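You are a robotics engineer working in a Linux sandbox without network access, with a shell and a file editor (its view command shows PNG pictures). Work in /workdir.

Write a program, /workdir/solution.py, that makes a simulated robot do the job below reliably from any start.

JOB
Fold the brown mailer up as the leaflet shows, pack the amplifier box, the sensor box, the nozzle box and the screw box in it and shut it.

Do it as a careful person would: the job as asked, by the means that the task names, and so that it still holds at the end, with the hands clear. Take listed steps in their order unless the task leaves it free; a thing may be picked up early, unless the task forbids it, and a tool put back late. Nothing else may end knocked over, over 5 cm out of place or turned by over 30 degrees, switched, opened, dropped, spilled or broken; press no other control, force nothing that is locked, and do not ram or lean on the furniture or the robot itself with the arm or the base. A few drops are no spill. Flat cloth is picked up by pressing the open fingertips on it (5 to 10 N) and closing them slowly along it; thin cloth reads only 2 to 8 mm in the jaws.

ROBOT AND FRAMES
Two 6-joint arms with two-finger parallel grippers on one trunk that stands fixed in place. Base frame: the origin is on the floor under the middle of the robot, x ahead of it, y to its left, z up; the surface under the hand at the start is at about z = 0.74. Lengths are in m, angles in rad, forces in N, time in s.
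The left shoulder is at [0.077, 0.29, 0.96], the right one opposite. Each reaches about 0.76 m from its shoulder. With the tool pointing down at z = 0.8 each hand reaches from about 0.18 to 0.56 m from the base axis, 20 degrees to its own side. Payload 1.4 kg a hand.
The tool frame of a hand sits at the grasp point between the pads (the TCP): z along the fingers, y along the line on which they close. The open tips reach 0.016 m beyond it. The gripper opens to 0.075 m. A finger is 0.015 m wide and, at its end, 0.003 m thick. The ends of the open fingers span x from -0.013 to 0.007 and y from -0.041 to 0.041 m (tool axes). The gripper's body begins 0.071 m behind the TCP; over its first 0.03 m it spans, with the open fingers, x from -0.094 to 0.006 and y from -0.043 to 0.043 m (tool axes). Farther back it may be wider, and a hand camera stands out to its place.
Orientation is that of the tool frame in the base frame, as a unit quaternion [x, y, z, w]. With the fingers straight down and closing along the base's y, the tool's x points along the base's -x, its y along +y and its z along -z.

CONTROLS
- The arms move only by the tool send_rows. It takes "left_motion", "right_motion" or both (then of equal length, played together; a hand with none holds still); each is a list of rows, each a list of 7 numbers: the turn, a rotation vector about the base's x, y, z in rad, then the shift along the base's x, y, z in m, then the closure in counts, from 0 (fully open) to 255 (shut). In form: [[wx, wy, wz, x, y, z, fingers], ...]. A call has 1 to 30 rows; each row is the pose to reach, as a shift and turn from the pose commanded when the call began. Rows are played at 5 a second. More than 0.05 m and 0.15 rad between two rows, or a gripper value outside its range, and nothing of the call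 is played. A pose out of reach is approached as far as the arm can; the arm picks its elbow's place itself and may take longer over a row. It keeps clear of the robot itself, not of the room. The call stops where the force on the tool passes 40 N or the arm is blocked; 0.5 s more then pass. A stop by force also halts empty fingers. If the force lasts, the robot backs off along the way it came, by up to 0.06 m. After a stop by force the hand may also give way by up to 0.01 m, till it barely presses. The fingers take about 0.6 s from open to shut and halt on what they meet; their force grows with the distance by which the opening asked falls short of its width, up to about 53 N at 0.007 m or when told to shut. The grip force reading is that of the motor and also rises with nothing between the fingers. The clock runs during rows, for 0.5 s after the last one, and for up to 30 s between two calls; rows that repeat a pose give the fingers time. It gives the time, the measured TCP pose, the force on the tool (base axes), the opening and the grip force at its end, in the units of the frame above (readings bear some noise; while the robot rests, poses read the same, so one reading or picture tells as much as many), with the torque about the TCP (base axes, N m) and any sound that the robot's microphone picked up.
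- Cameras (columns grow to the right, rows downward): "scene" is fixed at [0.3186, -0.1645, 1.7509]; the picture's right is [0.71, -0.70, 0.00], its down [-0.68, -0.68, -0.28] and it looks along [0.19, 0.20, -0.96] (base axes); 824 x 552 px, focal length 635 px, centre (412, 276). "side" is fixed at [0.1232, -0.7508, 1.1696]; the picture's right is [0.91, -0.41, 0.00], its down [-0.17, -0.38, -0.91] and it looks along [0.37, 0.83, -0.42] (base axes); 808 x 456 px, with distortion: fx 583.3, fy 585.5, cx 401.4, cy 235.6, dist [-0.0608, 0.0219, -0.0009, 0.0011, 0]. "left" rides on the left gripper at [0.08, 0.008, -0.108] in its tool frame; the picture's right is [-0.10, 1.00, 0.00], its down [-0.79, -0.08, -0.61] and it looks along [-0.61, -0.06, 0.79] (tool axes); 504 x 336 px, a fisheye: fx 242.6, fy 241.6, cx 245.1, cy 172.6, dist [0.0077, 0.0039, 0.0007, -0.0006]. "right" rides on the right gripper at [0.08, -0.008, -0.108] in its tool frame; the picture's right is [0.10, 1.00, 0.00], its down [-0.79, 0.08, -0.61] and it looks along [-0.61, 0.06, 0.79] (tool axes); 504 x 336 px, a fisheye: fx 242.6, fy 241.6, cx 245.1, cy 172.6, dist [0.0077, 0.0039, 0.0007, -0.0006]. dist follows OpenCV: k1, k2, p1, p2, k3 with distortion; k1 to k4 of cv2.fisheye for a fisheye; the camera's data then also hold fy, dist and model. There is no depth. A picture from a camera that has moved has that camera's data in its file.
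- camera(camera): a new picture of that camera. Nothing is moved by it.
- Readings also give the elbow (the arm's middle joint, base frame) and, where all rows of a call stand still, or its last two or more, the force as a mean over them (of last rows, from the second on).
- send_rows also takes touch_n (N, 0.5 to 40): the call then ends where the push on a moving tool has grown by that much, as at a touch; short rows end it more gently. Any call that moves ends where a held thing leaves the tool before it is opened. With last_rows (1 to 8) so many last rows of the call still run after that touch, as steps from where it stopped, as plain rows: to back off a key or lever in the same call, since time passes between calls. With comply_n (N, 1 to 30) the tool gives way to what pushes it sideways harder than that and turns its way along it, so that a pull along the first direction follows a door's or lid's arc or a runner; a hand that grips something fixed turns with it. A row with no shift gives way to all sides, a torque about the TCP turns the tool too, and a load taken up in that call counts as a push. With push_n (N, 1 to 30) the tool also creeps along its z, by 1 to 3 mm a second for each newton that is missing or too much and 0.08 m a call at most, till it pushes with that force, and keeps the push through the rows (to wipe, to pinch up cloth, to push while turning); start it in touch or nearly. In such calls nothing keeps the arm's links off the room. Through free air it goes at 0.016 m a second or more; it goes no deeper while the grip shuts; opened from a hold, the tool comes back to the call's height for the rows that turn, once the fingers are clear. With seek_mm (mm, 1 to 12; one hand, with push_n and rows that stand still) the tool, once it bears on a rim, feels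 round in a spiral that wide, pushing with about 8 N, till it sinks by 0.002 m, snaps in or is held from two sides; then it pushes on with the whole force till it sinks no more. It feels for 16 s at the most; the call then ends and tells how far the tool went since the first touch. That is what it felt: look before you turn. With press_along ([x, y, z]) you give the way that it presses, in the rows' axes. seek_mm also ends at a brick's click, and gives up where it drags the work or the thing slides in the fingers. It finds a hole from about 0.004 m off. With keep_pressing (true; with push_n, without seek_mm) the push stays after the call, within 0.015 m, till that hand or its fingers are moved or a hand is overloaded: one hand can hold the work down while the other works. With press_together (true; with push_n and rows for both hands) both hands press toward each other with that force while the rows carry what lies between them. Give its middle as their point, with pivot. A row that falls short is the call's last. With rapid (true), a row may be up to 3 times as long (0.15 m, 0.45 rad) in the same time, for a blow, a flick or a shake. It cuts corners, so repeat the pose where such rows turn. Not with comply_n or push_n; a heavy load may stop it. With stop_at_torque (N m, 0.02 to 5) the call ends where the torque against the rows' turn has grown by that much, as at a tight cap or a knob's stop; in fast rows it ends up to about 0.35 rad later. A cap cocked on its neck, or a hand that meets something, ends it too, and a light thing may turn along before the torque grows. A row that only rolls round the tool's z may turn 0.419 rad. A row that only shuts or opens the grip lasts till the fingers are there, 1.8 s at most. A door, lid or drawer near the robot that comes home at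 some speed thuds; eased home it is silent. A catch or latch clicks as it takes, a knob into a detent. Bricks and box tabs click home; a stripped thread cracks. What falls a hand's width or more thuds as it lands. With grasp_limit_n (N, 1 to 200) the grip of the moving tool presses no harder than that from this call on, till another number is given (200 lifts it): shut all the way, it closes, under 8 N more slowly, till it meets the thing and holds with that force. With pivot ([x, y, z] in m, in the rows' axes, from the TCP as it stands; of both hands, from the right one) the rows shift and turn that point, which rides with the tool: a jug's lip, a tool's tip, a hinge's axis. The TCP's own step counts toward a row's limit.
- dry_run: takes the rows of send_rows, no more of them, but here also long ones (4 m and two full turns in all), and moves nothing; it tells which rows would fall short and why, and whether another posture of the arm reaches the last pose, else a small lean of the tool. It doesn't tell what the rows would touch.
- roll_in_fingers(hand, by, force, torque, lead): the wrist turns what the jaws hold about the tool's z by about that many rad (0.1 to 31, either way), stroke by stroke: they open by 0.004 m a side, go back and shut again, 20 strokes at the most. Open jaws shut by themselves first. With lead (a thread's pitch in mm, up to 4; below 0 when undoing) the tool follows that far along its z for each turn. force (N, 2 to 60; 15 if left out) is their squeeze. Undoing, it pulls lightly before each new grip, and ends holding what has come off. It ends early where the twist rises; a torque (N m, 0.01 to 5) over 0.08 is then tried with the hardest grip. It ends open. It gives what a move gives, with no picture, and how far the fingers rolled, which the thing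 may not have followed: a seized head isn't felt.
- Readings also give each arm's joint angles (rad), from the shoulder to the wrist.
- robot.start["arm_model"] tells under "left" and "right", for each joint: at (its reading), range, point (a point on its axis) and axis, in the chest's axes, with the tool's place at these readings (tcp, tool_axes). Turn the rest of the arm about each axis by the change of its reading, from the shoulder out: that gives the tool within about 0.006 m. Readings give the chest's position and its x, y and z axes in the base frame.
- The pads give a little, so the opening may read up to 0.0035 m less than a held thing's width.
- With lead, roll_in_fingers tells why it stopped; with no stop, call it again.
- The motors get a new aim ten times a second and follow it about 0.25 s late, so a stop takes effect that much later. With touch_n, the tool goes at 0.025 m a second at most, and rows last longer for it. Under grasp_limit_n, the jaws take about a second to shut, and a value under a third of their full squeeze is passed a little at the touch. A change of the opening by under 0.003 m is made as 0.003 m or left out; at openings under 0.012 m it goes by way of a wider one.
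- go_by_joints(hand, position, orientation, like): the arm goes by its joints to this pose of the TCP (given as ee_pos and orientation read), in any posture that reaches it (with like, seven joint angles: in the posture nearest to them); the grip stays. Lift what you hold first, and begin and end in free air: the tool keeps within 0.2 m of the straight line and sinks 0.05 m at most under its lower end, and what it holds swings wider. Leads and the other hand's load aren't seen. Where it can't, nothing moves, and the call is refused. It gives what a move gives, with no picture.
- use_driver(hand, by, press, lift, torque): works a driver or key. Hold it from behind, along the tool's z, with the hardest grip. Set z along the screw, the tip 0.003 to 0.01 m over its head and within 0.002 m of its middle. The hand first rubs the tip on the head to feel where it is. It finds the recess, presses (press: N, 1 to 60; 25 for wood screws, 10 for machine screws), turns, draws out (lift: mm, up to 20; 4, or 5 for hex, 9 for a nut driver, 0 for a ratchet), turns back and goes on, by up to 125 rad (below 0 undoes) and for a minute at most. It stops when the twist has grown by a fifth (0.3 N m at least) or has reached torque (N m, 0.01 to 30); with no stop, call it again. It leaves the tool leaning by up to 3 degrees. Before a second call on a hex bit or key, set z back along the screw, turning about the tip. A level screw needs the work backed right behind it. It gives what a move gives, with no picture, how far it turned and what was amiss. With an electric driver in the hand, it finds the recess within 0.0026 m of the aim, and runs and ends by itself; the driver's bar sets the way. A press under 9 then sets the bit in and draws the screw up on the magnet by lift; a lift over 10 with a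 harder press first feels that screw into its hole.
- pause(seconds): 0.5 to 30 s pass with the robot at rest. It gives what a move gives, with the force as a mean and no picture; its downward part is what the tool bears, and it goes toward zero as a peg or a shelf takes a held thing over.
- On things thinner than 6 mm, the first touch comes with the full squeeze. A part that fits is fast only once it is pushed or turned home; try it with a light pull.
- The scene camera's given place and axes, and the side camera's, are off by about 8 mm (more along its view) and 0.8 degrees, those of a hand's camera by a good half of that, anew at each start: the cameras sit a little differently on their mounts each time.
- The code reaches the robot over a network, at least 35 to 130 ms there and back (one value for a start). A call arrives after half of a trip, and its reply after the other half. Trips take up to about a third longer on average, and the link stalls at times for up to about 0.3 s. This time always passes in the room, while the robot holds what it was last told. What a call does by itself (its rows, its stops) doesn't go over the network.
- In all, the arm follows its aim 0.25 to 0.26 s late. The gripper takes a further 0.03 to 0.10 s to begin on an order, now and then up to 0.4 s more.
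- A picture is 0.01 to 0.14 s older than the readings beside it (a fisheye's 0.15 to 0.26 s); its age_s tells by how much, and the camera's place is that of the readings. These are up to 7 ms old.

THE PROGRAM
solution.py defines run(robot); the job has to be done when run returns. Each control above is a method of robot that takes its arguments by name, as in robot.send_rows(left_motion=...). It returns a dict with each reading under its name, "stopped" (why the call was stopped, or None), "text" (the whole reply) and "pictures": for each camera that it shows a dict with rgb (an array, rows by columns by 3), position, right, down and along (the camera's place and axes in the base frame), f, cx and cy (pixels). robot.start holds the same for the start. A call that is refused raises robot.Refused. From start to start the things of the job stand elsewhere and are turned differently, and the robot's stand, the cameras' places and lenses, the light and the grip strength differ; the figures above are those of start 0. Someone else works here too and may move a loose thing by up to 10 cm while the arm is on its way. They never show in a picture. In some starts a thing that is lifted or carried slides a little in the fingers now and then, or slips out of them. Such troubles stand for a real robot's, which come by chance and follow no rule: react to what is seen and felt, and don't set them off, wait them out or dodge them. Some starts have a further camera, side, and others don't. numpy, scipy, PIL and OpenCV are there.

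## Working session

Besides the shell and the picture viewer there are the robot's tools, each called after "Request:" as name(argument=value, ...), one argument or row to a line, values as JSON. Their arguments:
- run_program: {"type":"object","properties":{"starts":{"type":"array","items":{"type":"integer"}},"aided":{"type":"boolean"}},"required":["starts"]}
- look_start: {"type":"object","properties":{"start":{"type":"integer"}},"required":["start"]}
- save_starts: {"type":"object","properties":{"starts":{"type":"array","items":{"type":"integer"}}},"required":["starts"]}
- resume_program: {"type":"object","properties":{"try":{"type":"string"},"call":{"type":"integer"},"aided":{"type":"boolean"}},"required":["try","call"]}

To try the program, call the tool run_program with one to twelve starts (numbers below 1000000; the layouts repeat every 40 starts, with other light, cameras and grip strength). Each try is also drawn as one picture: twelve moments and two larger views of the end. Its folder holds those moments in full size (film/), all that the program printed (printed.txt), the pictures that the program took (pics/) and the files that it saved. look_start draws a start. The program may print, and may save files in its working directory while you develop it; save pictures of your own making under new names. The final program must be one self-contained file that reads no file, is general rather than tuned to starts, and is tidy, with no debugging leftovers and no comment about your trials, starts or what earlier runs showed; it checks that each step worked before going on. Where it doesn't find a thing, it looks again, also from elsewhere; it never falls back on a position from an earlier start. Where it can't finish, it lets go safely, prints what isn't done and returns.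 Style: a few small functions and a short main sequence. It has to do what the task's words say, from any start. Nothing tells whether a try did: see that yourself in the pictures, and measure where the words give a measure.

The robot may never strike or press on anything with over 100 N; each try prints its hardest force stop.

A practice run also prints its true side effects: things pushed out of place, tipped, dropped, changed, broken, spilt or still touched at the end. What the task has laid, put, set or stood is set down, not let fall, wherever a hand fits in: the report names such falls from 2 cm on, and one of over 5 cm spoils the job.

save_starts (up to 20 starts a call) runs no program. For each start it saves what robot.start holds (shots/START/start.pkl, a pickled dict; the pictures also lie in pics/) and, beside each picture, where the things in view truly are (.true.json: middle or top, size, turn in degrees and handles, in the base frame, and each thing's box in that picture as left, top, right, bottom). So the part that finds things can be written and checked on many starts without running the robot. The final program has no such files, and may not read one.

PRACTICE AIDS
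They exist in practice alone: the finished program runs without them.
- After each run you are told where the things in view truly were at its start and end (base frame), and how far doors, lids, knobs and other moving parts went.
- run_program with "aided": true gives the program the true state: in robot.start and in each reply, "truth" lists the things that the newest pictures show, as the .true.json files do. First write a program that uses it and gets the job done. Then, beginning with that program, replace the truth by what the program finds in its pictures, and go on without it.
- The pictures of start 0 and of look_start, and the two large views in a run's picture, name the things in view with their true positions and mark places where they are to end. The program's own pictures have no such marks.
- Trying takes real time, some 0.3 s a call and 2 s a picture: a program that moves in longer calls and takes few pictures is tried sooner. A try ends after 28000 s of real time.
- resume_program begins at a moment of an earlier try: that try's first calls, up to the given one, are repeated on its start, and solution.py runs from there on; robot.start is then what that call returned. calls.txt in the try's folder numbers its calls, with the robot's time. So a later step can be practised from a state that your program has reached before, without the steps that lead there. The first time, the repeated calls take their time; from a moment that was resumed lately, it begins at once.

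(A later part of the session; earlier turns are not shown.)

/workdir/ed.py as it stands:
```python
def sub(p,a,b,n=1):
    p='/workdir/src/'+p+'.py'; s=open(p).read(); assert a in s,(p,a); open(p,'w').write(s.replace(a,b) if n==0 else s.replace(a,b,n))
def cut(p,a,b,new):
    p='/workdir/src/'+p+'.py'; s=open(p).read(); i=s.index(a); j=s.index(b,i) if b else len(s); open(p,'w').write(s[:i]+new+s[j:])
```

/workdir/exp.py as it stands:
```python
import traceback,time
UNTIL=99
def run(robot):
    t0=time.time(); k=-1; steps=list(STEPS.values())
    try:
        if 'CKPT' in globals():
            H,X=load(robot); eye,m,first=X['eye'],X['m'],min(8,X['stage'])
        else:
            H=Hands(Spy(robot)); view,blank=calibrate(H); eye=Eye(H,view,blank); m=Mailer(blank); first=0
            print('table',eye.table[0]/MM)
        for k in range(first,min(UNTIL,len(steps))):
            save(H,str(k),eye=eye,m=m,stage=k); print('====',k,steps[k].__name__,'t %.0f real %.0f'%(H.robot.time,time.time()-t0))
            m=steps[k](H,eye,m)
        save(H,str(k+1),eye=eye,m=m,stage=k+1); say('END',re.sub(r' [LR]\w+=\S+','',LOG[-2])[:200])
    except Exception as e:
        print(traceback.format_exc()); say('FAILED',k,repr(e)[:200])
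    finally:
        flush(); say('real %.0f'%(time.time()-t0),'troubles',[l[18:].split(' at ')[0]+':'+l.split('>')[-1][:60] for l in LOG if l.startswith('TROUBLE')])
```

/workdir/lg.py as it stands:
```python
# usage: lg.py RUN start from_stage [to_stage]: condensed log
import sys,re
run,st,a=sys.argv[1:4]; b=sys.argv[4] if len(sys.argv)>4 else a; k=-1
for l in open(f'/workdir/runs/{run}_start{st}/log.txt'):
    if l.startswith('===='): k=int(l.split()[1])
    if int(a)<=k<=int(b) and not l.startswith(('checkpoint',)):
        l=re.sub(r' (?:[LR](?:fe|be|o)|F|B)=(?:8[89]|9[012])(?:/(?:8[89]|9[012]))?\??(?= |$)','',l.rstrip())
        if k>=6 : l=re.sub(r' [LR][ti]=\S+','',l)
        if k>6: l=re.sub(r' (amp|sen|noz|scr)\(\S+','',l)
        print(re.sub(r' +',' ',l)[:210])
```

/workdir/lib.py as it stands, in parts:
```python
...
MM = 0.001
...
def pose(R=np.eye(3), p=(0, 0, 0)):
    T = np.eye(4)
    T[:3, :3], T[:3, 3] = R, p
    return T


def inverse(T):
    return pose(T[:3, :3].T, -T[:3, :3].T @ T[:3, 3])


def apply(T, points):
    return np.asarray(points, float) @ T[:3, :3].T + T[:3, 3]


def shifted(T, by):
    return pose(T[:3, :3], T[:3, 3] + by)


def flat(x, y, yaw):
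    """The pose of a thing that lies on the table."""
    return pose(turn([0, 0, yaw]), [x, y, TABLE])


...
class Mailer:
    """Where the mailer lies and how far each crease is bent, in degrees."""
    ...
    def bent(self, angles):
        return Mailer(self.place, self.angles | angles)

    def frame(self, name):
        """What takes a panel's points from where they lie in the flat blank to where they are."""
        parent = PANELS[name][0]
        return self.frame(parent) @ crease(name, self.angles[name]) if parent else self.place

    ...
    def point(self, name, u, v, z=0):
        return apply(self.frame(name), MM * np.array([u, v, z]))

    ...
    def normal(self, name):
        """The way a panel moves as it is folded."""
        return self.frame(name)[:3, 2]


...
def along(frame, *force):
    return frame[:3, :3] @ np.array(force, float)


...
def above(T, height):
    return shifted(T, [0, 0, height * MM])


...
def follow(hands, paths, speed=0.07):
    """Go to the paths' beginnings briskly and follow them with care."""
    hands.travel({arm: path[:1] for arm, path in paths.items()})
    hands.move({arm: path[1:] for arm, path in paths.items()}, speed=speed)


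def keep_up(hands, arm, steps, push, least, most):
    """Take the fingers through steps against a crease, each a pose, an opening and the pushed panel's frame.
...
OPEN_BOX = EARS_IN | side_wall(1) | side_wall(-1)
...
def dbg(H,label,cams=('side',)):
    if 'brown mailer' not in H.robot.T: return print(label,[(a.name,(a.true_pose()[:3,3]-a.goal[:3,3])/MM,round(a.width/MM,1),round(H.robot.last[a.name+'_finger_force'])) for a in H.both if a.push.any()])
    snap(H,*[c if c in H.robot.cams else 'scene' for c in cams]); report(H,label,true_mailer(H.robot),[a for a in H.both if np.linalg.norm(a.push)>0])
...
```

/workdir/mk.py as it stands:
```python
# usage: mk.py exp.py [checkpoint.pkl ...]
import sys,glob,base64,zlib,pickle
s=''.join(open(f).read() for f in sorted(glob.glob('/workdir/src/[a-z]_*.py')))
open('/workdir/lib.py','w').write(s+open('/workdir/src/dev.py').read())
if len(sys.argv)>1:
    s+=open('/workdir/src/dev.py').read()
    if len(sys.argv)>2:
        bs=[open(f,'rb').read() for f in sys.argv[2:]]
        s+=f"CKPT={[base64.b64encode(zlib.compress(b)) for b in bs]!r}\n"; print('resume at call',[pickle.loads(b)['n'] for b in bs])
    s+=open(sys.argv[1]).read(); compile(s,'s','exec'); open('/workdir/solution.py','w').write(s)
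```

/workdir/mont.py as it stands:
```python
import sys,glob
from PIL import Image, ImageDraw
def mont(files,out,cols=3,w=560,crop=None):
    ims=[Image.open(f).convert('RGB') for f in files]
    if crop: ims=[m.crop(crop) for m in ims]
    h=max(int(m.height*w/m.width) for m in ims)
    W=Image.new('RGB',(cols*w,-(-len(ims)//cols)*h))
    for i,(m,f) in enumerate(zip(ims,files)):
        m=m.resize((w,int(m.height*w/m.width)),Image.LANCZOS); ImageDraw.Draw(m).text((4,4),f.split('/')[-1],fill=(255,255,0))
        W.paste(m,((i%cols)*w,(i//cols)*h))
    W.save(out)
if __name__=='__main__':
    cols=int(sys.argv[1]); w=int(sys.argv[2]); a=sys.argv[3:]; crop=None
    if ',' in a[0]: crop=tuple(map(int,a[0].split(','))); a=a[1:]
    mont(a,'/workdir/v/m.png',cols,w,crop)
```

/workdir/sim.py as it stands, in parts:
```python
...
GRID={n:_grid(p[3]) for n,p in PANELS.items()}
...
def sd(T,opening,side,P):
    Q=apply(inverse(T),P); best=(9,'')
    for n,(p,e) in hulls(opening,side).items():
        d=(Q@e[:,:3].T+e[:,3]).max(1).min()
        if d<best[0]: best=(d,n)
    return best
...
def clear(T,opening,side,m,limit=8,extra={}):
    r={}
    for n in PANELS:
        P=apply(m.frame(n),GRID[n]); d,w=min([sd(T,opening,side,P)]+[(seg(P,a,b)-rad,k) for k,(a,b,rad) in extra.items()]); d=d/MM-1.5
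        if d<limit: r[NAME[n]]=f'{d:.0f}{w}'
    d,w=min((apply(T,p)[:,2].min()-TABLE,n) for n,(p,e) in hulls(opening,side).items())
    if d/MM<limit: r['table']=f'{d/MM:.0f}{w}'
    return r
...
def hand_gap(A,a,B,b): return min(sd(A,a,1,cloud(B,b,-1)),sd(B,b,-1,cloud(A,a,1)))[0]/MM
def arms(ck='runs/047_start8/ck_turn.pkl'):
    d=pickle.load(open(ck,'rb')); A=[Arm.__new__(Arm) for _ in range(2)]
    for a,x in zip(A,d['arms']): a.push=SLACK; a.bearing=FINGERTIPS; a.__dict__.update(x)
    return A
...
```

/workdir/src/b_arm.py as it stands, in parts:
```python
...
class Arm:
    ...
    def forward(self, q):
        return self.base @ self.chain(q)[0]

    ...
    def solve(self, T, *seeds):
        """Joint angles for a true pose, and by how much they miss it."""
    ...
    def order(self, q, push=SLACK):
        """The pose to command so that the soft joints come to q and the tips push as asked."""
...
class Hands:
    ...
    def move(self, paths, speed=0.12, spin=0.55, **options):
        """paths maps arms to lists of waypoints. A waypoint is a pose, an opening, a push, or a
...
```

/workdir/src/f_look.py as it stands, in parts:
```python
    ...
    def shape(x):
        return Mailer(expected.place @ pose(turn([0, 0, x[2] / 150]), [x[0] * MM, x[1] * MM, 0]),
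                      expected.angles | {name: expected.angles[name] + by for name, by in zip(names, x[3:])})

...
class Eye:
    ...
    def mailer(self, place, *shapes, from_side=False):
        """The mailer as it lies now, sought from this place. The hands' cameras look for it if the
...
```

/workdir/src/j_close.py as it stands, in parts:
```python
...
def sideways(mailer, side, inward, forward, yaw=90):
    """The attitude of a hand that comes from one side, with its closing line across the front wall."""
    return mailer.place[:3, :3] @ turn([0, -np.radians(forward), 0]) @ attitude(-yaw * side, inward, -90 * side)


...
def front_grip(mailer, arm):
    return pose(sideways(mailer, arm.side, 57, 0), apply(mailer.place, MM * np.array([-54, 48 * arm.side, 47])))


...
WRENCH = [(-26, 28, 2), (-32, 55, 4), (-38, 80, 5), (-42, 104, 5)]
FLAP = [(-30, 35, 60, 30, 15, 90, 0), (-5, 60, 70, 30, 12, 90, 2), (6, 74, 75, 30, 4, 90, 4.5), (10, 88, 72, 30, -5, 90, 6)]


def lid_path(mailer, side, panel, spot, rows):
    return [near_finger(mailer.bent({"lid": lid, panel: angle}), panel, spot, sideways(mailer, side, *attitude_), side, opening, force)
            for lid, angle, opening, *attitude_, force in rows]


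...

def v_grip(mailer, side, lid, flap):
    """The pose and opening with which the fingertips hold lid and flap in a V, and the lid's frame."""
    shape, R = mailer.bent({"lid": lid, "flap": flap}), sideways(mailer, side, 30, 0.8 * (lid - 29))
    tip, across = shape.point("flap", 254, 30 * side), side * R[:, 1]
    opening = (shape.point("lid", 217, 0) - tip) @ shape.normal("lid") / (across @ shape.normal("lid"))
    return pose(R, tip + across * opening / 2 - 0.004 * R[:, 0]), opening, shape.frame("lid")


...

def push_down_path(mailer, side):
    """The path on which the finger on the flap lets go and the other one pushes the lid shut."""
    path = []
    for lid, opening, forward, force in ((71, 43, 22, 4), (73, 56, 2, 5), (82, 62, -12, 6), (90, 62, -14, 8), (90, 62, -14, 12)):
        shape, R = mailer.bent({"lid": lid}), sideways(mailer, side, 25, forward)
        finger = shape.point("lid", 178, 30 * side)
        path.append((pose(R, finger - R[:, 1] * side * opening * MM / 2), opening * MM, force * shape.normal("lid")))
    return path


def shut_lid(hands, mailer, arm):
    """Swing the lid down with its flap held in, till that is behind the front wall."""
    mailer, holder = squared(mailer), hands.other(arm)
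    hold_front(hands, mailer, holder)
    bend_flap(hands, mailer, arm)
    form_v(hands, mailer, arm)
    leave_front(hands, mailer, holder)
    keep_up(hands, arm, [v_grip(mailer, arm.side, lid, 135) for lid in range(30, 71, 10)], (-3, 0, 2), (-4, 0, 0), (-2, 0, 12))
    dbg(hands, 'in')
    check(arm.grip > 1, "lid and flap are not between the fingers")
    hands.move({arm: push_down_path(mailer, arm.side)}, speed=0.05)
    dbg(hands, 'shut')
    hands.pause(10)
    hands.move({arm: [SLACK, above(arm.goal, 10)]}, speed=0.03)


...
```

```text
truly, at the end (base frame, m): brown mailer middle [0.362, 0.051, 0.741], turned -84.0 degrees; amplifier box middle [0.389, 0.35, 0.749], turned -131.0 degrees; brown mailer inside top [0.366, 0.052, 0.743], turned -84.0 degrees; sensor box middle [0.473, 0.254, 0.749], turned -64.0 degrees; nozzle box middle [0.29, -0.28, 0.749], turned 79.0 degrees; screw box middle [0.477, -0.282, 0.749], turned 57.0 degrees; spare lead coupler middle [0.188, 0.798, 0.807], turned 0.0 degrees; spare lead coupler middle [0.128, 0.816, 0.807], turned 0.0 degrees; brown mailer left inner wall middle [0.342, 0.237, 0.741], turned to 0.0 degrees (shut 90.0, open 0.0); blue t-shirt middle [0.428, -0.652, 0.73], its own corners (two of the hem, then the upper outer ends) [[0.505, -0.468, 0.722], [0.577, -0.543, 0.722], [0.404, -0.652, 0.733], [0.458, -0.668, 0.729]], the middle of its top edge [0.634, -0.765, 0.732], 29% lying open; brown mailer left wall top middle [0.345, 0.205, 0.741], turned to 0.0 degrees (shut 90.0, open 0.0); brown mailer left front ear middle [0.269, 0.155, 0.741], turned to -0.0 degrees (shut 90.0, open 0.0); brown mailer left outer wall middle [0.349, 0.173, 0.741], turned to -0.0 degrees (shut 90.0, open 0.0)
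truly, parts that move: brown mailer left outer wall turns from 90 (shut) to 0 (open) degrees: -0 at the start, -0 to -0 on the way, -0 at the end; brown mailer left wall top turns from 90 (shut) to 0 (open) degrees: 0 at the start, 0 to 0 on the way, 0 at the end; brown mailer right front ear turns from 90 (shut) to 0 (open) degrees: -0 at the start, -0 to -0 on the way, -0 at the end; brown mailer left inner wall turns from 90 (shut) to 0 (open) degrees: 0 at the start, 0 to 0 on the way, 0 at the end; brown mailer right wall top turns from 90 (shut) to 0 (open) degrees: 0 at the start, 0 to 0 on the way, 0 at the end; brown mailer left back ear turns from 90 (shut) to 0 (open) degrees: 0 at the start, 0 to 0 on the way, 0 at the end; brown mailer left front ear turns from 90 (shut) to 0 (open) degrees: -0 at the start, -0 to -0 on the way, -0 at the end; brown mailer right inner wall turns from 90 (shut) to 0 (open) degrees: 0 at the start, 0 to 0 on the way, 0 at the end
FAILED 0 Failed('not all boxes were found')
real 821 troubles []

start 16: the program ran to its end; ended at 1498 s after 532 calls; force stops 4, the hardest at 42 N; side effects: none; picture: runs/101_start16/film.png
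truly, at the start (base frame, m): brown mailer middle [0.358, -0.025, 0.741], turned -108.0 degrees; amplifier box middle [0.331, 0.231, 0.749], turned 2.0 degrees; brown mailer inside top [0.361, -0.027, 0.743], turned -108.0 degrees; sensor box middle [0.474, 0.241, 0.749], turned 159.0 degrees; nozzle box middle [0.435, -0.295, 0.749], turned -19.0 degrees; screw box middle [0.554, -0.277, 0.749], turned -141.0 degrees; brown mailer left front ear middle [0.315, 0.108, 0.741], turned to -0.0 degrees (shut 90.0, open 0.0); brown mailer left outer wall middle [0.395, 0.091, 0.741], turned to -0.0 degrees (shut 90.0, open 0.0); brown mailer left wall top middle [0.405, 0.122, 0.741], turned to 0.0 degrees (shut 90.0, open 0.0); brown mailer left inner wall middle [0.415, 0.152, 0.741], turned to 0.0 degrees (shut 90.0, open 0.0); brown mailer front wall middle [0.279, 0.0, 0.741], turned to 0.0 degrees (shut 90.0, open 0.0); brown mailer left back ear middle [0.47, 0.058, 0.741], turned to 0.0 degrees (shut 90.0, open 0.0); brown mailer back wall middle [0.437, -0.051, 0.741], turned to -0.0 degrees (shut 90.0, open 0.0); brown mailer right front ear middle [0.245, -0.108, 0.741], turned to -0.0 degrees (shut 90.0, open 0.0); brown mailer left lid wing middle [0.546, 0.022, 0.741], turned to 0.0 degrees (shut 90.0, open 0.0); brown mailer right outer wall middle [0.32, -0.142, 0.741], turned to -0.0 degrees (shut 90.0, open 0.0)
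truly, at the end (base frame, m): blue t-shirt middle [0.428, -0.652, 0.73], its own corners (two of the hem, then the upper outer ends) [[0.505, -0.468, 0.722], [0.577, -0.543, 0.722], [0.404, -0.652, 0.733], [0.458, -0.668, 0.729]], the middle of its top edge [0.634, -0.765, 0.732], 29% lying open
truly, parts that move: brown mailer left front ear turns from 90 (shut) to 0 (open) degrees: -0 at the start, -70.8 to 151.5 on the way, 89.5 at the end; brown mailer left outer wall turns from 90 (shut) to 0 (open) degrees: -0 at the start, -0 to 90.1 on the way, 89.5 at the end; brown mailer left wall top turns from 90 (shut) to 0 (open) degrees: 0 at the start, -0.3 to 95.4 on the way, 89.3 at the end; brown mailer left inner wall turns from 90 (shut) to 0 (open) degrees: 0 at the start, 0 to 110.5 on the way, 90 at the end; brown mailer front wall turns from 90 (shut) to 0 (open) degrees: 0 at the start, 0 to 160.4 on the way, 89.2 at the end; brown mailer left back ear turns from 90 (shut) to 0 (open) degrees: 0 at the start, -78.4 to 89.6 on the way, 89.5 at the end; brown mailer back wall turns from 90 (shut) to 0 (open) degrees: -0 at the start, -0 to 162.4 on the way, 91.3 at the end; brown mailer right front ear turns from 90 (shut) to 0 (open) degrees: -0 at the start, -70.8 to 148.8 on the way, 89.5 at the end
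END [532] SEE-left q0.99 [398.    6.7] -1.9 err [ 2.  -0.3] -0.9 F=90/89 B=92/91 lid=90/91 flap=90/88 amp(7,50,12,-2,t0) sen(30,2,12,84,t0) noz(5,-56,12,3,t0) scr(-19,-6,12,89,t0)
real 2927 troubles ["move_box: Failed('the box has been moved')", "roll_side: Failed('the inner wall does not go in')", "roll_side: Failed('the tabs have not clicked in')", "roll_side: Failed('the tabs have not clicked in')"]
```

```bash
cd /workdir; python3 lg.py 101 10 8 | grep -v "right tip" | cut -c1-170 | head -50; echo; python3 lg.py 101 11 8 | grep -v "right tip" | cut -c1-170 | head -64; python3 lg.py 101 15 0 | cut -c1-150 | head -24
```

```text
==== 8 shut t 1123 real 2318
[420] wrenched: Rw=90 lid=-37 Lw=91 flap=100 | ([0.407, -0.013, 0.741], -1.0, 0)
 left tip [115.1 37.2 143.7] goal [112.5 34.5 144.6] F [0.1 1.2 5.9] w 2.2 g 52.5 rot 0.8
[424] pulled: Rw=90 lid=16 Lw=91 flap=55 | ([0.407, -0.013, 0.741], -1.0, 0)
 left tip [ 43.8 36.9 164.8] goal [ 36.3 31.6 156.1] F [-6.2 3.6 7.5] w 73.1 g 0.0 rot 2.2
 keep [-4 0 0] [-15.3 -7.2 21.1]
 keep [-6.8 0. 3.8] [-15. -7.8 18.4]
 keep [-9.5 0. 7.1] [-14.2 -8.6 15.2]
 keep [-11. 0. 9.9] [-13.2 -9. 10.8]
 keep [-11. 0. 10.] [-23.5 -9.9 15.1]
TROUBLE <function shut_lid at 0x7fb8278a6fc0> Failed('the card does not give way')
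[430] trouble: Rw=90 lid=20 Lw=91 flap=53 | ([0.407, -0.013, 0.741], -1.0, 0)
 left tip [ 21.9 38.1 158.2] goal [ 15.2 28.2 131.1] F [11.4 4. 26.1] w 37.8 g 0.2 rot 2.9
[436] SEE q0.96 [378. -36.8] 37.5 err [1. 2.2] 0.5 lid=17/17? flap=58/11? Lw=90/90? Rw=90/90?
[440] SEE-left q0.96 [375.2 -42. ] 36.6 err [-1.8 -3. ] -0.4 lid=18/17 flap=58/11 Lw=90/90 Rw=90/90
 TXT 443 ["left hand out of reach, approached as far as the arm can: row 6 (row 6: the arm would meet the robot's body; short by 0.027 m and 0.087 rad)"]
[447] wrenched: Rw=90 B=87 lid=-29 Lw=93 flap=11 | ([0.382, -0.043, 0.741], 30.0, 0)
 left tip [108.6 59.5 145.9] goal [101.1 49.8 144.6] F [-0.6 2.5 7.1] w 0.0 g 40.0 rot 2.5
TROUBLE <function shut_lid at 0x7fb8278a6fc0> Failed('the card is not between the fingers')
[448] trouble: Rw=90 B=87 lid=-29 Lw=93 flap=11 | ([0.382, -0.043, 0.741], 30.0, 0)
 left tip [108.6 59.5 145.9] goal [101.1 49.8 144.6] F [-0.6 2.5 7.1] w 0.0 g 40.0 rot 2.5
[454] SEE q0.98 [383.4 -41.8] 30.0 err [1.4 2.2] -0.0 flap=2/11? Lw=91/91? Rw=90/90?
[458] SEE-left q0.96 [382.5 -44. ] 29.7 err [ 0.5 -0. ] -0.3 flap=5/11 Lw=90/91 Rw=90/90
[464] wrenched: Rw=90 B=86 lid=-37 Lw=91 flap=102 | ([0.384, -0.045, 0.741], 27.0, 0)
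 left tip [113.5 42.8 144.8] goal [108.5 39.8 144.6] F [0.2 1. 6.2] w 2.2 g 51.7 rot 0.4
[468] pulled: Rw=90 lid=17 Lw=91 flap=47 | ([0.384, -0.045, 0.741], 27.0, 0)
 left tip [ 44.7 41. 164.9] goal [ 32.5 33.1 156.1] F [0.1 7.1 9.4] w 72.7 g 0.0 rot 2.5
 keep [-4 0 0] [-12.8 -6.7 18.6]
 keep [-6.3 0. 3.3] [ 3.4 -3.4 1.4]
 keep [-5.7 0. 3.6] [-7.5 -3.3 4.2]
 keep [-7.1 0. 4.4] [-7.2 -3.6 4.1]
 keep [-8.4 0. 5.1] [ 5.2 -7.7 5.1]
 keep [-7.4 0. 6. ] [ 5. -7.8 4.7]
 keep [-6.5 0. 6.9] [ 4.5 -7.8 3.5]
 keep [-5.7 0. 7.5] [ 4.3 -7.7 3. ]
[477] V: Rw=90 lid=38 Lw=91 flap=-35 | ([0.384, -0.045, 0.741], 28.0, 0)
 left tip [ 18. 36.4 120.7] goal [ 13.8 28.5 123.5] F [8.1 0.2 8.3] w 31.3 g 0.1 rot 1.2
 keep [-3 0 2] [ 10.4 -10. -4.1]
 keep [-2. 0. 1.3] [ 9.9 -9.7 -2.8]
 keep [-2. 0. 0.8] [ 8.4 -7.1 5.2]
 keep [-2. 0. 1.7] [ 7.1 -5.2 8.9]
 keep [-2. 0. 3.3] [ 5.5 -4.9 5.8]
 keep [-2. 0. 4.3] [ 5. -4.7 2.3]
 keep [-2. 0. 4.8] [ 2.7 -2.3 -4.1]
 keep [-2. 0. 4.] [ 0.5 -1.8 -0.7]
[488] in: Rw=89 lid=88 Lw=90 flap=-5 | ([0.36, -0.063, 0.741], 46.0, 0)
 left tip [21.8 28.7 71.9] goal [21.1 27. 72.7] F [1.2 0.9 7.5] w 34.6 g 0.1 rot 0.6
TROUBLE <function shut_lid at 0x7fb8278a6fc0> Failed('lid and flap are not between the fingers')
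[489] trouble: Rw=89 lid=88 Lw=90 flap=-5 | ([0.36, -0.063, 0.741], 46.0, 0)
 left tip [21.8 28.7 71.9] goal [21.1 27. 72.7] F [1.2 0.9 7.5] w 34.6 g 0.1 rot 0.6

==== 8 shut t 1185 real 2473
[436] wrenched: Lw=91 lid=-40 flap=102 Rw=91 | ([0.408, 0.013, 0.741], -6.0, 0)
 left tip [115.2 37.8 142.5] goal [112.8 34.3 144.6] F [-0.9 3.8 5.9] w 2.1 g 50.0 rot 0.8
[440] pulled: Lw=91 lid=16 flap=56 Rw=91 | ([0.408, 0.013, 0.741], -6.0, 0)
 left tip [ 45. 35.6 164.9] goal [ 36.6 30.9 156.1] F [-6.6 2.7 8.8] w 73.1 g 0.0 rot 2.4
 keep [-4 0 0] [-10.3 -7. 16.3]
 keep [-5.8 0. 2.9] [-10.1 -7.3 13.6]
 keep [-7.7 0. 5.4] [-10. -7.5 11.9]
 keep [-9.5 0. 7.5] [-8.6 -8.1 8.8]
 STOP 445 send_rows stopped in row 1 (left hand): the force on the tool passed its limit at 40
TROUBLE <function shut_lid at 0x7fa57a95afc0> Stopped('stopped in row 1 (left hand): the force on the tool passed its limit at 40 N (the readings are from after the stop)
[446] trouble: Lw=91 lid=31 flap=100 Rw=91 | ([0.409, 0.014, 0.742], -5.0, 0)
[454] SEE q0.98 [411.2 12.1] -4.8 err [3.2 0.1] 0.2 lid=12/6? flap=58/55? Lw=90/91? Rw=90/91?
[458] SEE-left q0.98 [410.4 10.3] -4.4 err [ 2.4 -1.7] 0.6 lid=9/6 flap=58/55 Lw=90/91 Rw=90/91
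[463] wrenched: Lw=91 B=86 lid=-38 flap=103 Rw=91 | ([0.409, 0.012, 0.741], -5.0, 0)
 left tip [114.7 35.8 144. ] goal [112.2 32.6 144.6] F [-2.2 2.4 6.4] w 2.1 g 50.0 rot 0.6
[467] pulled: Lw=91 lid=16 flap=55 Rw=91 | ([0.409, 0.012, 0.741], -5.0, 0)
 left tip [ 45.3 33. 164.2] goal [ 36. 28.8 156.1] F [-5.9 2.5 7.7] w 71.8 g 0.1 rot 2.5
 keep [-4 0 0] [-15.1 -6.5 22.1]
 keep [-6.7 0. 4. ] [-14.8 -7.1 18.2]
 keep [-9.4 0. 7.3] [-14.2 -7.2 15.4]
 keep [-11. 0. 10.] [-12.7 -7.6 9.7]
 keep [-11. 0. 10.] [-22.6 -8.8 11.7]
 keep [-11. 0. 10.] [-30.3 -8.7 11.6]
[474] V: F=87 Lw=91 lid=30 flap=38 Rw=91 | ([0.409, 0.012, 0.741], -5.0, 0)
 left tip [ 16.1 33.8 156. ] goal [ 16.8 25.1 123.5] F [ 9.9 3.3 28.7] w 32.0 g 0.1 rot 2.4
 keep [-3 0 2] [ 6.2 -5. -3.3]
 keep [-2. 0. 1.4] [ 6.1 -4.6 -2.8]
 keep [-2. 0. 0.9] [ 4.3 -3.5 10.4]
 keep [-2. 0. 2.8] [ 2.9 -3.2 0.2]
 keep [-2. 0. 2.8] [ 0.9 -1.6 -0.1]
 keep [-2. 0. 2.8] [ 0.6 -1.5 -0.9]
 keep [-2. 0. 2.6] [-1.2 -0. 0.6]
[484] in: Lw=91 lid=87 flap=31 Rw=91 | ([0.386, -0.001, 0.741], 11.0, 0)
 left tip [16.6 36.6 73.7] goal [17.5 36.3 72.7] F [0.2 0.1 7.4] w 35.1 g 0.0 rot 0.4
TROUBLE <function shut_lid at 0x7fa57a95afc0> Failed('lid and flap are not between the fingers')
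[485] trouble: Lw=91 lid=87 flap=31 Rw=91 | ([0.386, -0.001, 0.741], 11.0, 0)
 left tip [16.6 36.6 73.7] goal [17.5 36.3 72.7] F [0.2 0.1 7.4] w 35.1 g 0.0 rot 0.4
[491] SEE q0.97 [382.9 0.4] 12.7 err [-0.1 0.4] 0.7 lid=53/51? flap=58/31? Lw=90/91? Rw=90/90?
[495] SEE-left q0.98 [381.5 -0.7] 11.7 err [-1.5 -0.7] -0.3 lid=53/51 flap=58/31 Lw=90/91 Rw=90/90
 TXT 498 ["left hand out of reach, approached as far as the arm can: row 9 (row 9: the arm would meet the robot's body; short by 0.01 m and 0.052 rad)"]
[502] wrenched: F=86 Lw=90 B=87 lid=-22 flap=89 Rw=91 | ([0.407, 0.016, 0.741], 10.0, 0)
 left tip [ 89.3 17.9 159.1] goal [ 82. 24.2 144.6] F [1. 0.7 7.8] w 2.1 g 50.4 rot 3.1
[506] pulled: F=85 Lw=90 lid=37 flap=13 Rw=91 | ([0.407, 0.016, 0.742], 10.0, 0)
 left tip [ 18.4 26.2 151.7] goal [ 5.9 19. 156.1] F [-1.5 2.5 5.3] w 71.5 g 0.0 rot 2.8
 keep [-4 0 0] [ 8.7 -8. 20.3]
 keep [-2.4 0. 3.6] [10.3 -9.8 2.5]
 keep [-0.6 0. 4.1] [ 9.6 -10.4 0.3]
 keep [0. 0. 4.2] [ 2.1 -9.3 -2.4]
 keep [0. 0. 3.7] [-3.4 -7.9 -7.3]
 keep [-0.6 0. 2.4] [-2.9 -7.8 -6.1]
 keep [-1.1 0. 1.3] [-1.9 -6.9 -3.8]
[514] V: F=87 Lw=90 lid=50 flap=-42 Rw=91 | ([0.402, 0.017, 0.744], 12.0, 3)
 left tip [-12.2 20.3 123.9] goal [ -8.1 13.4 123.5] F [0.3 1.4 0.7] w 32.0 g 0.1 rot 1.7
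 keep [-3 0 2] [ 5.9 -8.1 -11.3]
 keep [-2. 0. 0.] [ 4.4 -4.7 -3.3]
 keep [-2. 0. 0.] [ 5.2 -2. 9. ]
 keep [-2. 0. 1.6] [ 3.5 -2.3 2.7]
 keep [-2. 0. 2.1] [ 3.7 -4.5 -2.8]
 keep [-2. 0. 1.6] [ 2.9 -4.3 -1.6]
 keep [-2. 0. 1.3] [ 2.5 -4. 1.4]
[524] in: Lw=90 lid=88 flap=-6 Rw=91 | ([0.384, 0.013, 0.741], 12.0, 0)
 left tip [-18.6 17.7 73.2] goal [-21.4 13.7 72.7] F [0. 0.6 5.2] w 35.1 g 0.1 rot 0.9
TROUBLE <function shut_lid at 0x7fa57a95afc0> Failed('lid and flap are not between the fingers')
==== 0 make_room t 86 real 730
 box amplifier 0.88 [393.4 352.5]
 box sensor 0.84 [477.4 256.5]
 box screw 0.83 [ 479.4 -280.5]
 box nozzle 0.41 [ 461.4 -140.5]
 box nozzle 0.48 [ 427.4 -160.5]
 box nozzle 0.53 [546.4 201.5]
Traceback (most recent call last):
 File "solution.py", line 1992, in run
 m=steps[k](H,eye,m)
 File "solution.py", line 1755, in make_room
 check(len(boxes) == len(SLOTS), "not all boxes were found")
 ~~~~~^^^^^^^^^^^^^^^^^^^^^^^^^^^^^^^^^^^^^^^^^^^^^^^^^^^^^^
 File "solution.py", line 39, in check
 raise Failed(trouble)
<run_path>.Failed: not all boxes were found
```

```bash
cd /workdir; ls runs/101_start10/s4*; ls runs/101_start11/s4*; for s in 1 2 3 4 5 8 13 14 16; do python3 lg.py 101 $s 8 | grep -E -A1 "wrenched|pulled|\] V|\] in" | grep -v "^--" | paste - - | sed -E 's/[LR]w=\S+ //g; s/\| \(\[([0-9.]+), ([-0-9.]+), [0-9.]+\], ([-0-9.]+), 0\)/\1 \3/; s/goal \[[^]]*\]//; s/F \[[^]]*\]//; s/rot.*//; s/left tip//; s/^\[[0-9]+\]//' | tr -s ' \t' ' ' | tr '\n' ';'; echo " $s"; done
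```

```text
runs/101_start10/s405_left.jpg
runs/101_start10/s405_side.jpg
runs/101_start10/s410_side.jpg
runs/101_start10/s419_side.jpg
runs/101_start10/s423_side.jpg
runs/101_start10/s429_scene.jpg
runs/101_start10/s446_side.jpg
runs/101_start10/s447_scene.jpg
runs/101_start10/s463_side.jpg
runs/101_start10/s467_side.jpg
runs/101_start10/s476_side.jpg
runs/101_start10/s487_side.jpg
runs/101_start10/s488_scene.jpg
runs/101_start11/s407_right.jpg
runs/101_start11/s407_side.jpg
runs/101_start11/s412_side.jpg
runs/101_start11/s421_left.jpg
runs/101_start11/s421_side.jpg
runs/101_start11/s426_side.jpg
runs/101_start11/s435_side.jpg
runs/101_start11/s439_side.jpg
runs/101_start11/s445_scene.jpg
runs/101_start11/s462_side.jpg
runs/101_start11/s466_side.jpg
runs/101_start11/s473_side.jpg
runs/101_start11/s483_side.jpg
runs/101_start11/s484_scene.jpg
 wrenched: lid=-40 flap=103 0.41 0.0 [114.7 35.7 143.6] w 2.0 g 49.0 ; pulled: lid=19 flap=91 0.41 0.0 [ 33.6 35.4 149.2] w 72.8 g 0.7 ; V: lid=14 flap=138 0.41 0.0 [ 20.7 29.7 123.2] w 32.6 g 3.2 ; in: lid=68 flap=136 0.41 0.0 [-15.6 30.3 71.5] w 35.0 g 2.9 ; 1
 wrenched: lid=-42 flap=105 0.42 1.0 [115.1 37.8 140.8] w 2.0 g 55.3 ; pulled: lid=18 flap=88 0.42 1.0 [ 39.2 35.4 152.3] w 72.8 g 0.0 ; V: lid=20 flap=135 0.42 1.0 [ 17.5 30.6 124. ] w 32.0 g 1.0 ; in: lid=65 flap=138 0.421 1.0 [-15.6 28.6 73.2] w 35.4 g 3.1 ; 2
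 wrenched: lid=-39 flap=102 0.406 3.0 [115.3 36.3 142.9] w 2.2 g 47.9 ; pulled: lid=14 flap=58 0.406 3.0 [ 44. 33.7 164.9] w 71.6 g 0.1 ; V: lid=16 flap=137 0.407 3.0 [ 21.3 26.1 124.1] w 32.0 g 3.0 ; in: lid=62 flap=139 0.406 3.0 [-12.1 27.2 75.6] w 34.6 g 3.1 ; 3
 wrenched: lid=-39 flap=102 0.419 1.0 [116.9 37.9 143.3] w 2.0 g 59.0 ; pulled: lid=19 flap=89 0.419 1.0 [ 36.3 35. 150.2] w 72.8 g 0.7 ; V: lid=16 flap=139 0.419 1.0 [ 20.8 29.3 122.3] w 32.4 g 2.4 ; in: lid=68 flap=137 0.418 1.0 [-12.9 29.2 71.3] w 35.2 g 3.1 ; 4
 wrenched: lid=-39 flap=102 0.426 2.0 [115.3 36.5 143.2] w 2.1 g 56.9 ; pulled: lid=20 flap=93 0.426 2.0 [ 24.9 33.6 142.5] w 72.1 g 1.1 ; V: lid=21 flap=133 0.426 2.0 [ 16.6 30.5 125.9] w 31.9 g 1.8 ; in: lid=66 flap=138 0.428 2.0 [-13.7 29.2 73.6] w 34.6 g 3.0 ; 5
 wrenched: lid=-40 flap=103 0.395 -4.0 [113.5 34.9 142.8] w 2.1 g 51.4 ; pulled: lid=19 flap=89 0.395 -4.0 [ 32.2 33.1 147.1] w 73.1 g 0.6 ; V: lid=15 flap=136 0.396 -4.0 [ 19.7 27.1 123.4] w 32.5 g 3.1 ; in: lid=66 flap=138 0.395 -4.0 [-14.9 27.6 72.2] w 34.7 g 3.9 ; 8
 wrenched: lid=-38 flap=101 0.473 4.0 [115. 38.9 143.2] w 2.2 g 52.0 ; pulled: lid=20 flap=95 0.473 4.0 [ 26.6 34.6 140.8] w 72.2 g 0.9 ; V: lid=22 flap=127 0.473 4.0 [ 15.2 31.7 129. ] w 31.7 g 0.9 ; in: lid=66 flap=129 0.481 4.0 [-21. 31.6 75.7] w 34.8 g 2.3 ; 13
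 wrenched: lid=-40 flap=102 0.405 -3.0 [113.9 39.6 143.1] w 2.0 g 49.9 ; pulled: lid=20 flap=90 0.405 -3.0 [ 31.7 35.9 146.6] w 73.1 g 0.2 ; V: lid=17 flap=138 0.405 -3.0 [ 19.2 30.1 121.9] w 32.0 g 2.2 ; in: lid=70 flap=137 0.404 -3.0 [-15.4 31.1 69.3] w 34.3 g 2.4 ; 14
 wrenched: lid=-42 flap=104 0.405 -4.0 [116.4 39.4 141.4] w 2.1 g 53.6 ; pulled: lid=19 flap=91 0.405 -4.0 [ 35.1 38.9 147.1] w 72.1 g 0.6 ; V: lid=17 flap=140 0.405 -4.0 [ 20.1 30.6 121.5] w 30.4 g 2.6 ; in: lid=59 flap=142 0.403 -3.0 [-6.2 29.4 75.4] w 35.0 g 2.7 ; 16
```

```bash
cd /workdir; python3 mont.py 3 560 250,20,560,330 runs/101_start10/s419_side.jpg runs/101_start10/s423_side.jpg runs/101_start11/s439_side.jpg runs/101_start11/s473_side.jpg $(ls runs/101_start14/s4*_side.jpg | sed -n '6p;7p'); ls runs/101_start14/s4*_side.jpg; python3 lg.py 101 14 8 | grep -E "^\[" | cut -c1-60
```

```text
runs/101_start14/s404_side.jpg
runs/101_start14/s413_side.jpg
runs/101_start14/s418_side.jpg
runs/101_start14/s427_side.jpg
runs/101_start14/s431_side.jpg
runs/101_start14/s439_side.jpg
runs/101_start14/s447_side.jpg
runs/101_start14/s449_side.jpg
runs/101_start14/s460_side.jpg
[428] wrenched: Lw=91 lid=-40 Rw=90 flap=102 | ([0.405, -0.0
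[432] pulled: Lw=91 lid=20 Rw=90 flap=90 | ([0.405, -0.002, 
[440] V: Lw=91 lid=17 Rw=90 flap=138 | ([0.405, -0.002, 0.74
[448] in: Lw=91 lid=70 Rw=90 flap=137 | ([0.404, -0.002, 0.7
[450] shut: Lw=90 lid=91 Rw=90 flap=89 | ([0.396, 0.001, 0.7
[454] SEE q0.99 [397.4 1.1] 0.1 err [1.4 0.1] 0.1 lid=90/91?
[458] SEE-left q0.99 [395.5 -0.9] -0.8 err [-0.5 -1.9] -0.8 
[461] pressed: Lw=90 lid=91 Rw=90 flap=88 | ([0.396, 0.001, 
[465] SEE q0.99 [397.6 1.1] 0.2 err [1.6 0.1] 0.2 lid=90/91?
[469] SEE-left q0.99 [396.2 -1.6] -0.5 err [ 0.2 -2.6] -0.5 
```

View /workdir/v/m.png

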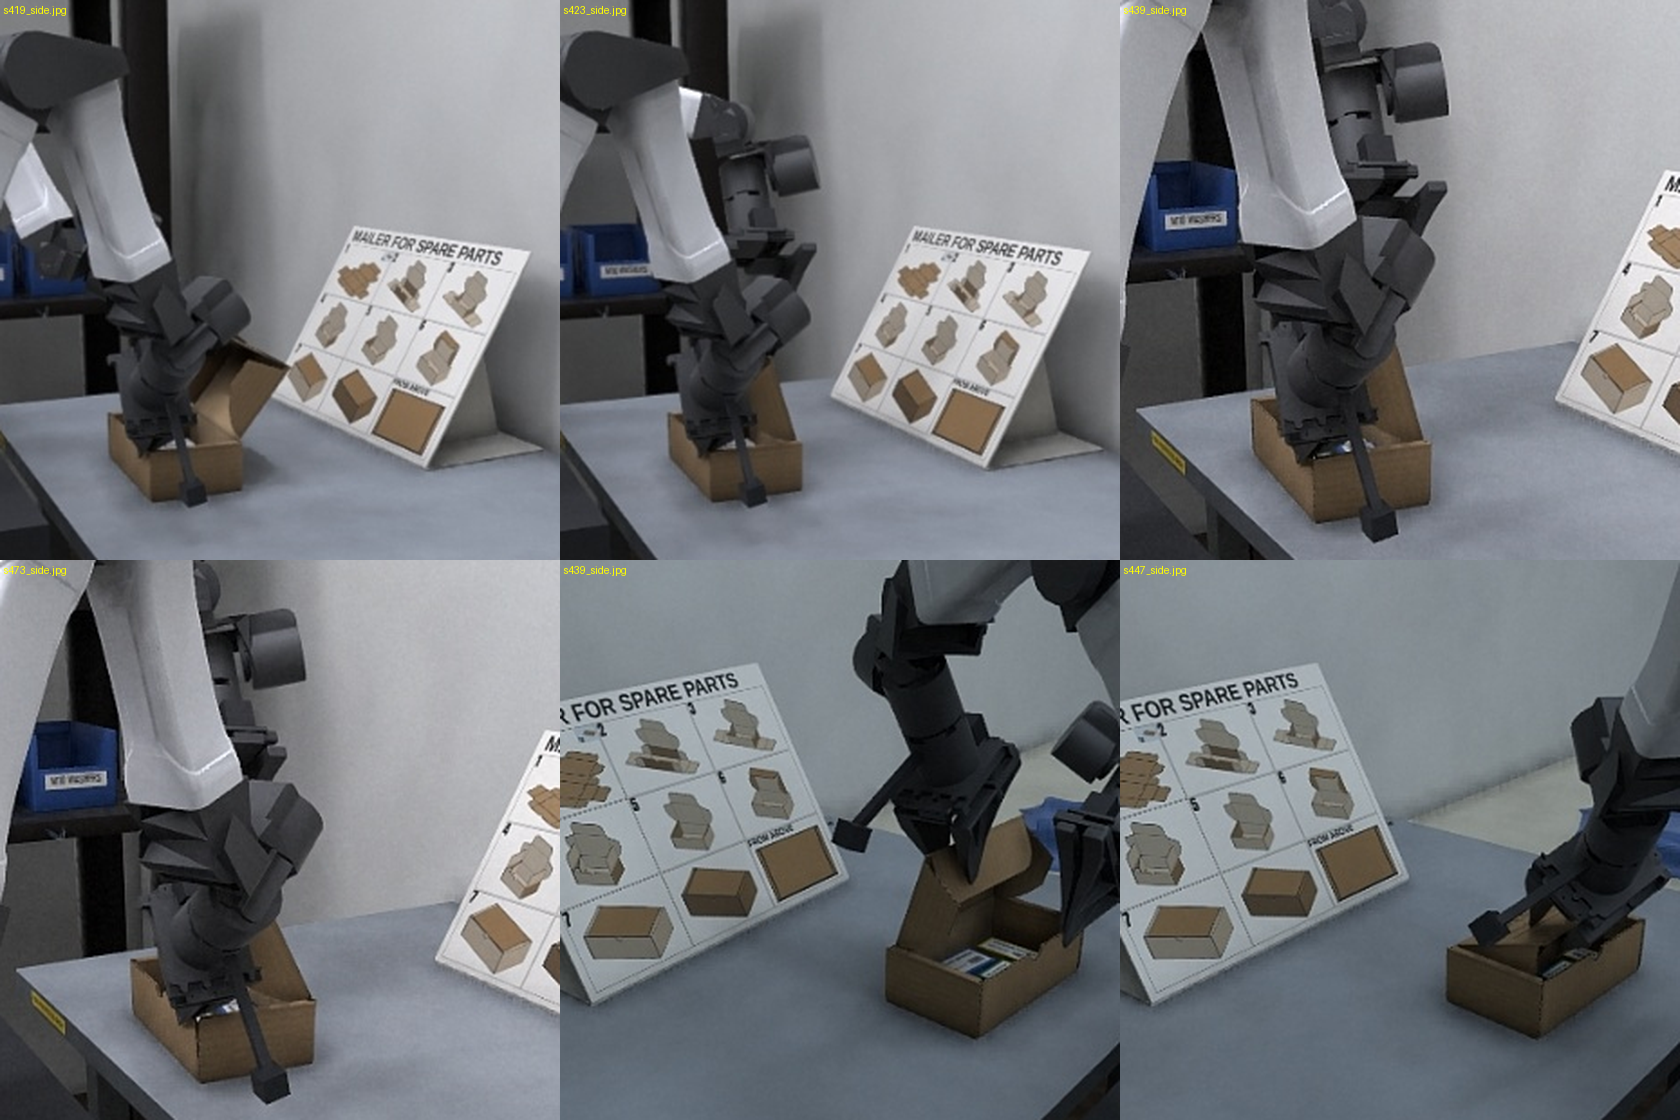

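```bash
cd /workdir; cat > t21.py <<'E'
from sim import *
arm=arms('runs/100_start0/ck_8.pkl')[1]
W={('wing',1):91,('wing',-1):91}
m=Mailer(flat(.41,0,0),OPEN_BOX|W|{'front':90,'back':91})
def d(T,n,shape): return sd(T,.003,-1,apply(shape.frame(n),GRID[n]))[0]/MM-1.5
for lean,v,z in ((57,48,47),(60,56,49),(57,60,49),(55,64,48),(62,52,50),(62,58,50)):
    T=pose(sideways(m,-1,lean,0),apply(m.place,MM*np.array([-54,-v,z-4])))
    c=clear(T,.003,-1,m.bent({'lid':-20}),30)
    say(lean,v,z,c)
    for lid in (8,16,24):
        say('   lid',lid,' '.join('%4.0f'%d(T,'flap',m.bent({'lid':lid,'flap':f})) for f in (45,55,70,90,110,130)),'  wing %.0f'%d(T,('wing',-1),m.bent({'lid':lid})))
E
python3 t21.py
```

```text
57 48 47 {'floor': '26f+0', 'F': '0f+0', 'Rfe': '4f+1', 'Ro': '4f+1', 'Rt': '0f-1', 'Ri': '0f-1', 'table': '24cam'}
   lid 8   13    7    0    3   10   17   wing 7
   lid 16    1   -3   -4    1    7   13   wing 8
   lid 24   -7   -6   -9   -6    4   10   wing 2
60 56 49 {'floor': '28f+0', 'F': '0f+0', 'Rfe': '-0f-1', 'Ro': '-1f+1', 'Rt': '-4f-1', 'Ri': '-4f-1', 'table': '18cam'}
   lid 8   15   12    6   11   17   23   wing 16
   lid 16    4    2    1    5   12   19   wing 10
   lid 24    1   -4   -4   -1    8   15   wing 5
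57 60 49 {'floor': '27f+0', 'F': '0f+0', 'Rfe': '-0f-1', 'Ro': '-1f+1', 'Rt': '-4f-1', 'Ri': '-4f-1', 'table': '26cam'}
   lid 8   15   10    5   11   16   23   wing 16
   lid 16    4    2    1    5   12   19   wing 10
   lid 24   -0   -5   -4   -1    9   15   wing 5
55 64 48 {'floor': '26f+0', 'F': '0f+0', 'Rfe': '-2f-1', 'Ro': '-3f-1', 'Rt': '-4f-1', 'Ri': '-4f-1'}
   lid 8   15   10    4   11   16   23   wing 16
   lid 16    4    1    1    5   13   19   wing 11
   lid 24   -0   -5   -4   -1    9   15   wing 6
62 52 50 {'floor': '29f+0', 'F': '0f+0', 'Rfe': '1f+1', 'Ro': '1f+1', 'Rt': '-2f-1', 'Ri': '-2f-1', 'table': '14cam'}
   lid 8   15   12    6   11   16   23   wing 16
   lid 16    4    2    2    5   12   18   wing 8
   lid 24    1   -4   -4   -1    8   15   wing 5
62 58 50 {'floor': '28f+0', 'F': '0f+0', 'Rfe': '-1f-1', 'Ro': '-2f-1', 'Rt': '-5f-1', 'Ri': '-5f-1', 'table': '14cam'}
   lid 8   17   14   11   14   20   24   wing 18
   lid 16    6    4    3    8   15   22   wing 12
   lid 24   -0   -0    0    3   10   18   wing 7
```

```bash
cd /workdir; python3 - <<'E'
from ed import *
cut('j_close','FLAP = [(-30','\n\n\ndef lid_path','''# The lid's and the flap's angle, the least opening and the hand's lean forward.
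PULL = [(-22, 25, 60, 15), (-20, 52, 72, 12), (-14, 72, 72, 6), (-8, 90, 72, -2), (0, 105, 54, -9), (11, 121, 0, -10), (22, 136, 0, -6)]
SWING = [(30, 135, 0, 1), (40, 135, 0, 9), (50, 135, 0, 17), (60, 135, 0, 25), (70, 135, 0, 33)]''')
cut('j_close','def v_grip','def push_down_path','''def v_grip(mailer, side, lid, flap, least, forward):
    """The pose and opening with which the fingertips hold lid and flap in a V, and the lid's frame."""
    shape, R = mailer.bent({"lid": lid, "flap": flap}), sideways(mailer, side, 30, forward)
    tip, across = shape.point("flap", 254, 30 * side), side * R[:, 1]
    opening = max(least * MM, (shape.point("lid", 217, 0) - tip) @ shape.normal("lid") / (across @ shape.normal("lid")))
    return pose(R, tip + across * opening / 2 - 0.004 * R[:, 0]), opening, shape.frame("lid")


def form_v(hands, mailer, arm):
    """Push the flap down and pinch it against the lid, in a V so narrow that it cannot slip out."""
    behind, touching, *steps = (v_grip(mailer, arm.side, *row) for row in PULL)
    follow(hands, {arm: [(above(behind[0], 45), behind[1]), behind[0], touching[:2]]})
    keep_up(hands, arm, steps[:2], (-2, 0, 0), (-11, 0, -3), (0, 0, 10))
    dbg(hands, 'pulled')
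    keep_up(hands, arm, steps[2:], arm.push @ steps[1][2][:3, :3], (-11, 0, -3), (0, 0, 10))
    dbg(hands, 'V')
    hands.move({arm: [along(steps[-1][2], -3, 0, 3)]})


''')
sub('j_close','[v_grip(mailer, arm.side, lid, 135) for lid in range(30, 71, 10)]','[v_grip(mailer, arm.side, *row) for row in SWING]')
E
python3 mk.py exp.py; sed -n 24,45p src/j_close.py; cat > t21.py <<'E'
from sim import *
L,Rr=arms('runs/100_start0/ck_8.pkl')
W={('wing',1):91,('wing',-1):91}
for x,yaw in ((.39,0),(.42,-6),(.45,0)):
    m=Mailer(flat(x,0,np.radians(yaw)),OPEN_BOX|W|{'front':90,'back':91})
    Hd=shifted(front_grip(m,Rr),[0,0,-.004]); L.goal_joints=L.home; L.lead=np.zeros(6)
    for row in PULL:
        T,o,_=v_grip(m,1,*row); sh=m.bent({'lid':row[0],'flap':row[1]}); q,e=L.solve(T); L.order(q)
        say(x,row,'o%.0f e%.0f el%.0f w%.0f'%(o/MM,e/MM,np.degrees(q[2]),np.degrees(q[3])),*( (apply(inverse(m.place),T[:3,3])/MM,clear(T,o,1,sh,12),clear(Hd,.003,-1,sh,30).get('flap'),'%.0f'%hand_gap(T,o,Hd,.003)) if x==.39 else ()))
E
python3 t21.py; ls runs/101_start15/pics | tail -12 | tr '\n' ' '
```

```text
    check_pinch(arm)


def leave_front(hands, mailer, arm):
    T = front_grip(mailer, arm)
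    hands.move({arm: [SLACK, 0.025, above(back_off(T, 40), 15), above(back_off(T, 150), 40)]})


# The lid's angle and the wing's or flap's, the opening, the hand's lean inward and forward, its yaw, and the push.
WING = [(-18, 25, 70, 58, -5, 90, 0), (-18, 55, 60, 58, -5, 90, 1), (-18, 80, 45, 58, -8, 90, 3.5), (-20, 105, 47, 58, -10, 90, 5),
        (-20, 125, 39, 58, -12, 90, 6), (-18, 150, 24, 58, -14, 90, 5), (-16, 178, 3, 58, -14, 90, 2)]
WING_BACK = [(-14, 150, 30, 58, -14, 90, 0), (-16, 110, 60, 58, -10, 90, 0), (-18, 70, 60, 58, -5, 90, 0)]
WRENCH = [(-26, 28, 2), (-32, 55, 4), (-38, 80, 5), (-42, 104, 5)]
# The lid's and the flap's angle, the least opening and the hand's lean forward.
PULL = [(-22, 25, 60, 15), (-20, 52, 72, 12), (-14, 72, 72, 6), (-8, 90, 72, -2), (0, 105, 54, -9), (11, 121, 0, -10), (22, 136, 0, -6)]
SWING = [(30, 135, 0, 1), (40, 135, 0, 9), (50, 135, 0, 17), (60, 135, 0, 25), (70, 135, 0, 33)]


def lid_path(mailer, side, panel, spot, rows):
    return [near_finger(mailer.bent({"lid": lid, panel: angle}), panel, spot, sideways(mailer, side, *attitude_), side, opening, force)
            for lid, angle, opening, *attitude_, force in rows]

0.39 (-22, 25, 60, 15) o60 e0 el60 w54 [118.   26.5 204.2] {'flap': '-2f-0'} None 46
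0.39 (-20, 52, 72, 12) o72 e0 el61 w55 [103.1  26.5 200.1] {'flap': '-0f-0'} None 38
0.39 (-14, 72, 72, 6) o72 e0 el61 w59 [ 81.3  26.5 187.9] {'flap': '0f-0'} None 30
0.39 (-8, 90, 72, -2) o72 e0 el56 w66 [ 65.3  26.5 170.4] {'flap': '0f-0'} 23body 29
0.39 (0, 105, 54, -9) o54 e0 el57 w69 [ 42.2  26.5 153.5] {'flap': '0f-0'} 13body 27
0.39 (11, 121, 0, -10) o37 e0 el68 w62 [ 21.5  26.5 136.8] {'lid': '0f+0', 'flap': '0f-0'} 13body 25
0.39 (22, 136, 0, -6) o32 e0 el80 w52 [ 13.6  26.5 122.4] {'lid': '1f+0', 'flap': '0f-0'} 12body 26
0.42 (-22, 25, 60, 15) o60 e0 el29 w70
0.42 (-20, 52, 72, 12) o72 e0 el32 w71
0.42 (-14, 72, 72, 6) o72 e0 el32 w75
0.42 (-8, 90, 72, -2) o72 e3 el23 w83
0.42 (0, 105, 54, -9) o54 e3 el31 w83
0.42 (11, 121, 0, -10) o37 e0 el44 w78
0.42 (22, 136, 0, -6) o32 e0 el62 w64
0.45 (-22, 25, 60, 15) o60 e4 el23 w69
0.45 (-20, 52, 72, 12) o72 e3 el23 w72
0.45 (-14, 72, 72, 6) o72 e3 el23 w76
0.45 (-8, 90, 72, -2) o72 e6 el23 w79
0.45 (0, 105, 54, -9) o54 e6 el23 w83
0.45 (11, 121, 0, -10) o37 e0 el29 w82
0.45 (22, 136, 0, -6) o32 e0 el54 w65
092_right.json 092_right.png 096_right.json 096_right.png 101_scene.json 101_scene.png 102_scene.json 102_scene.png 106_left.json 106_left.png 111_right.json 111_right.png 
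```

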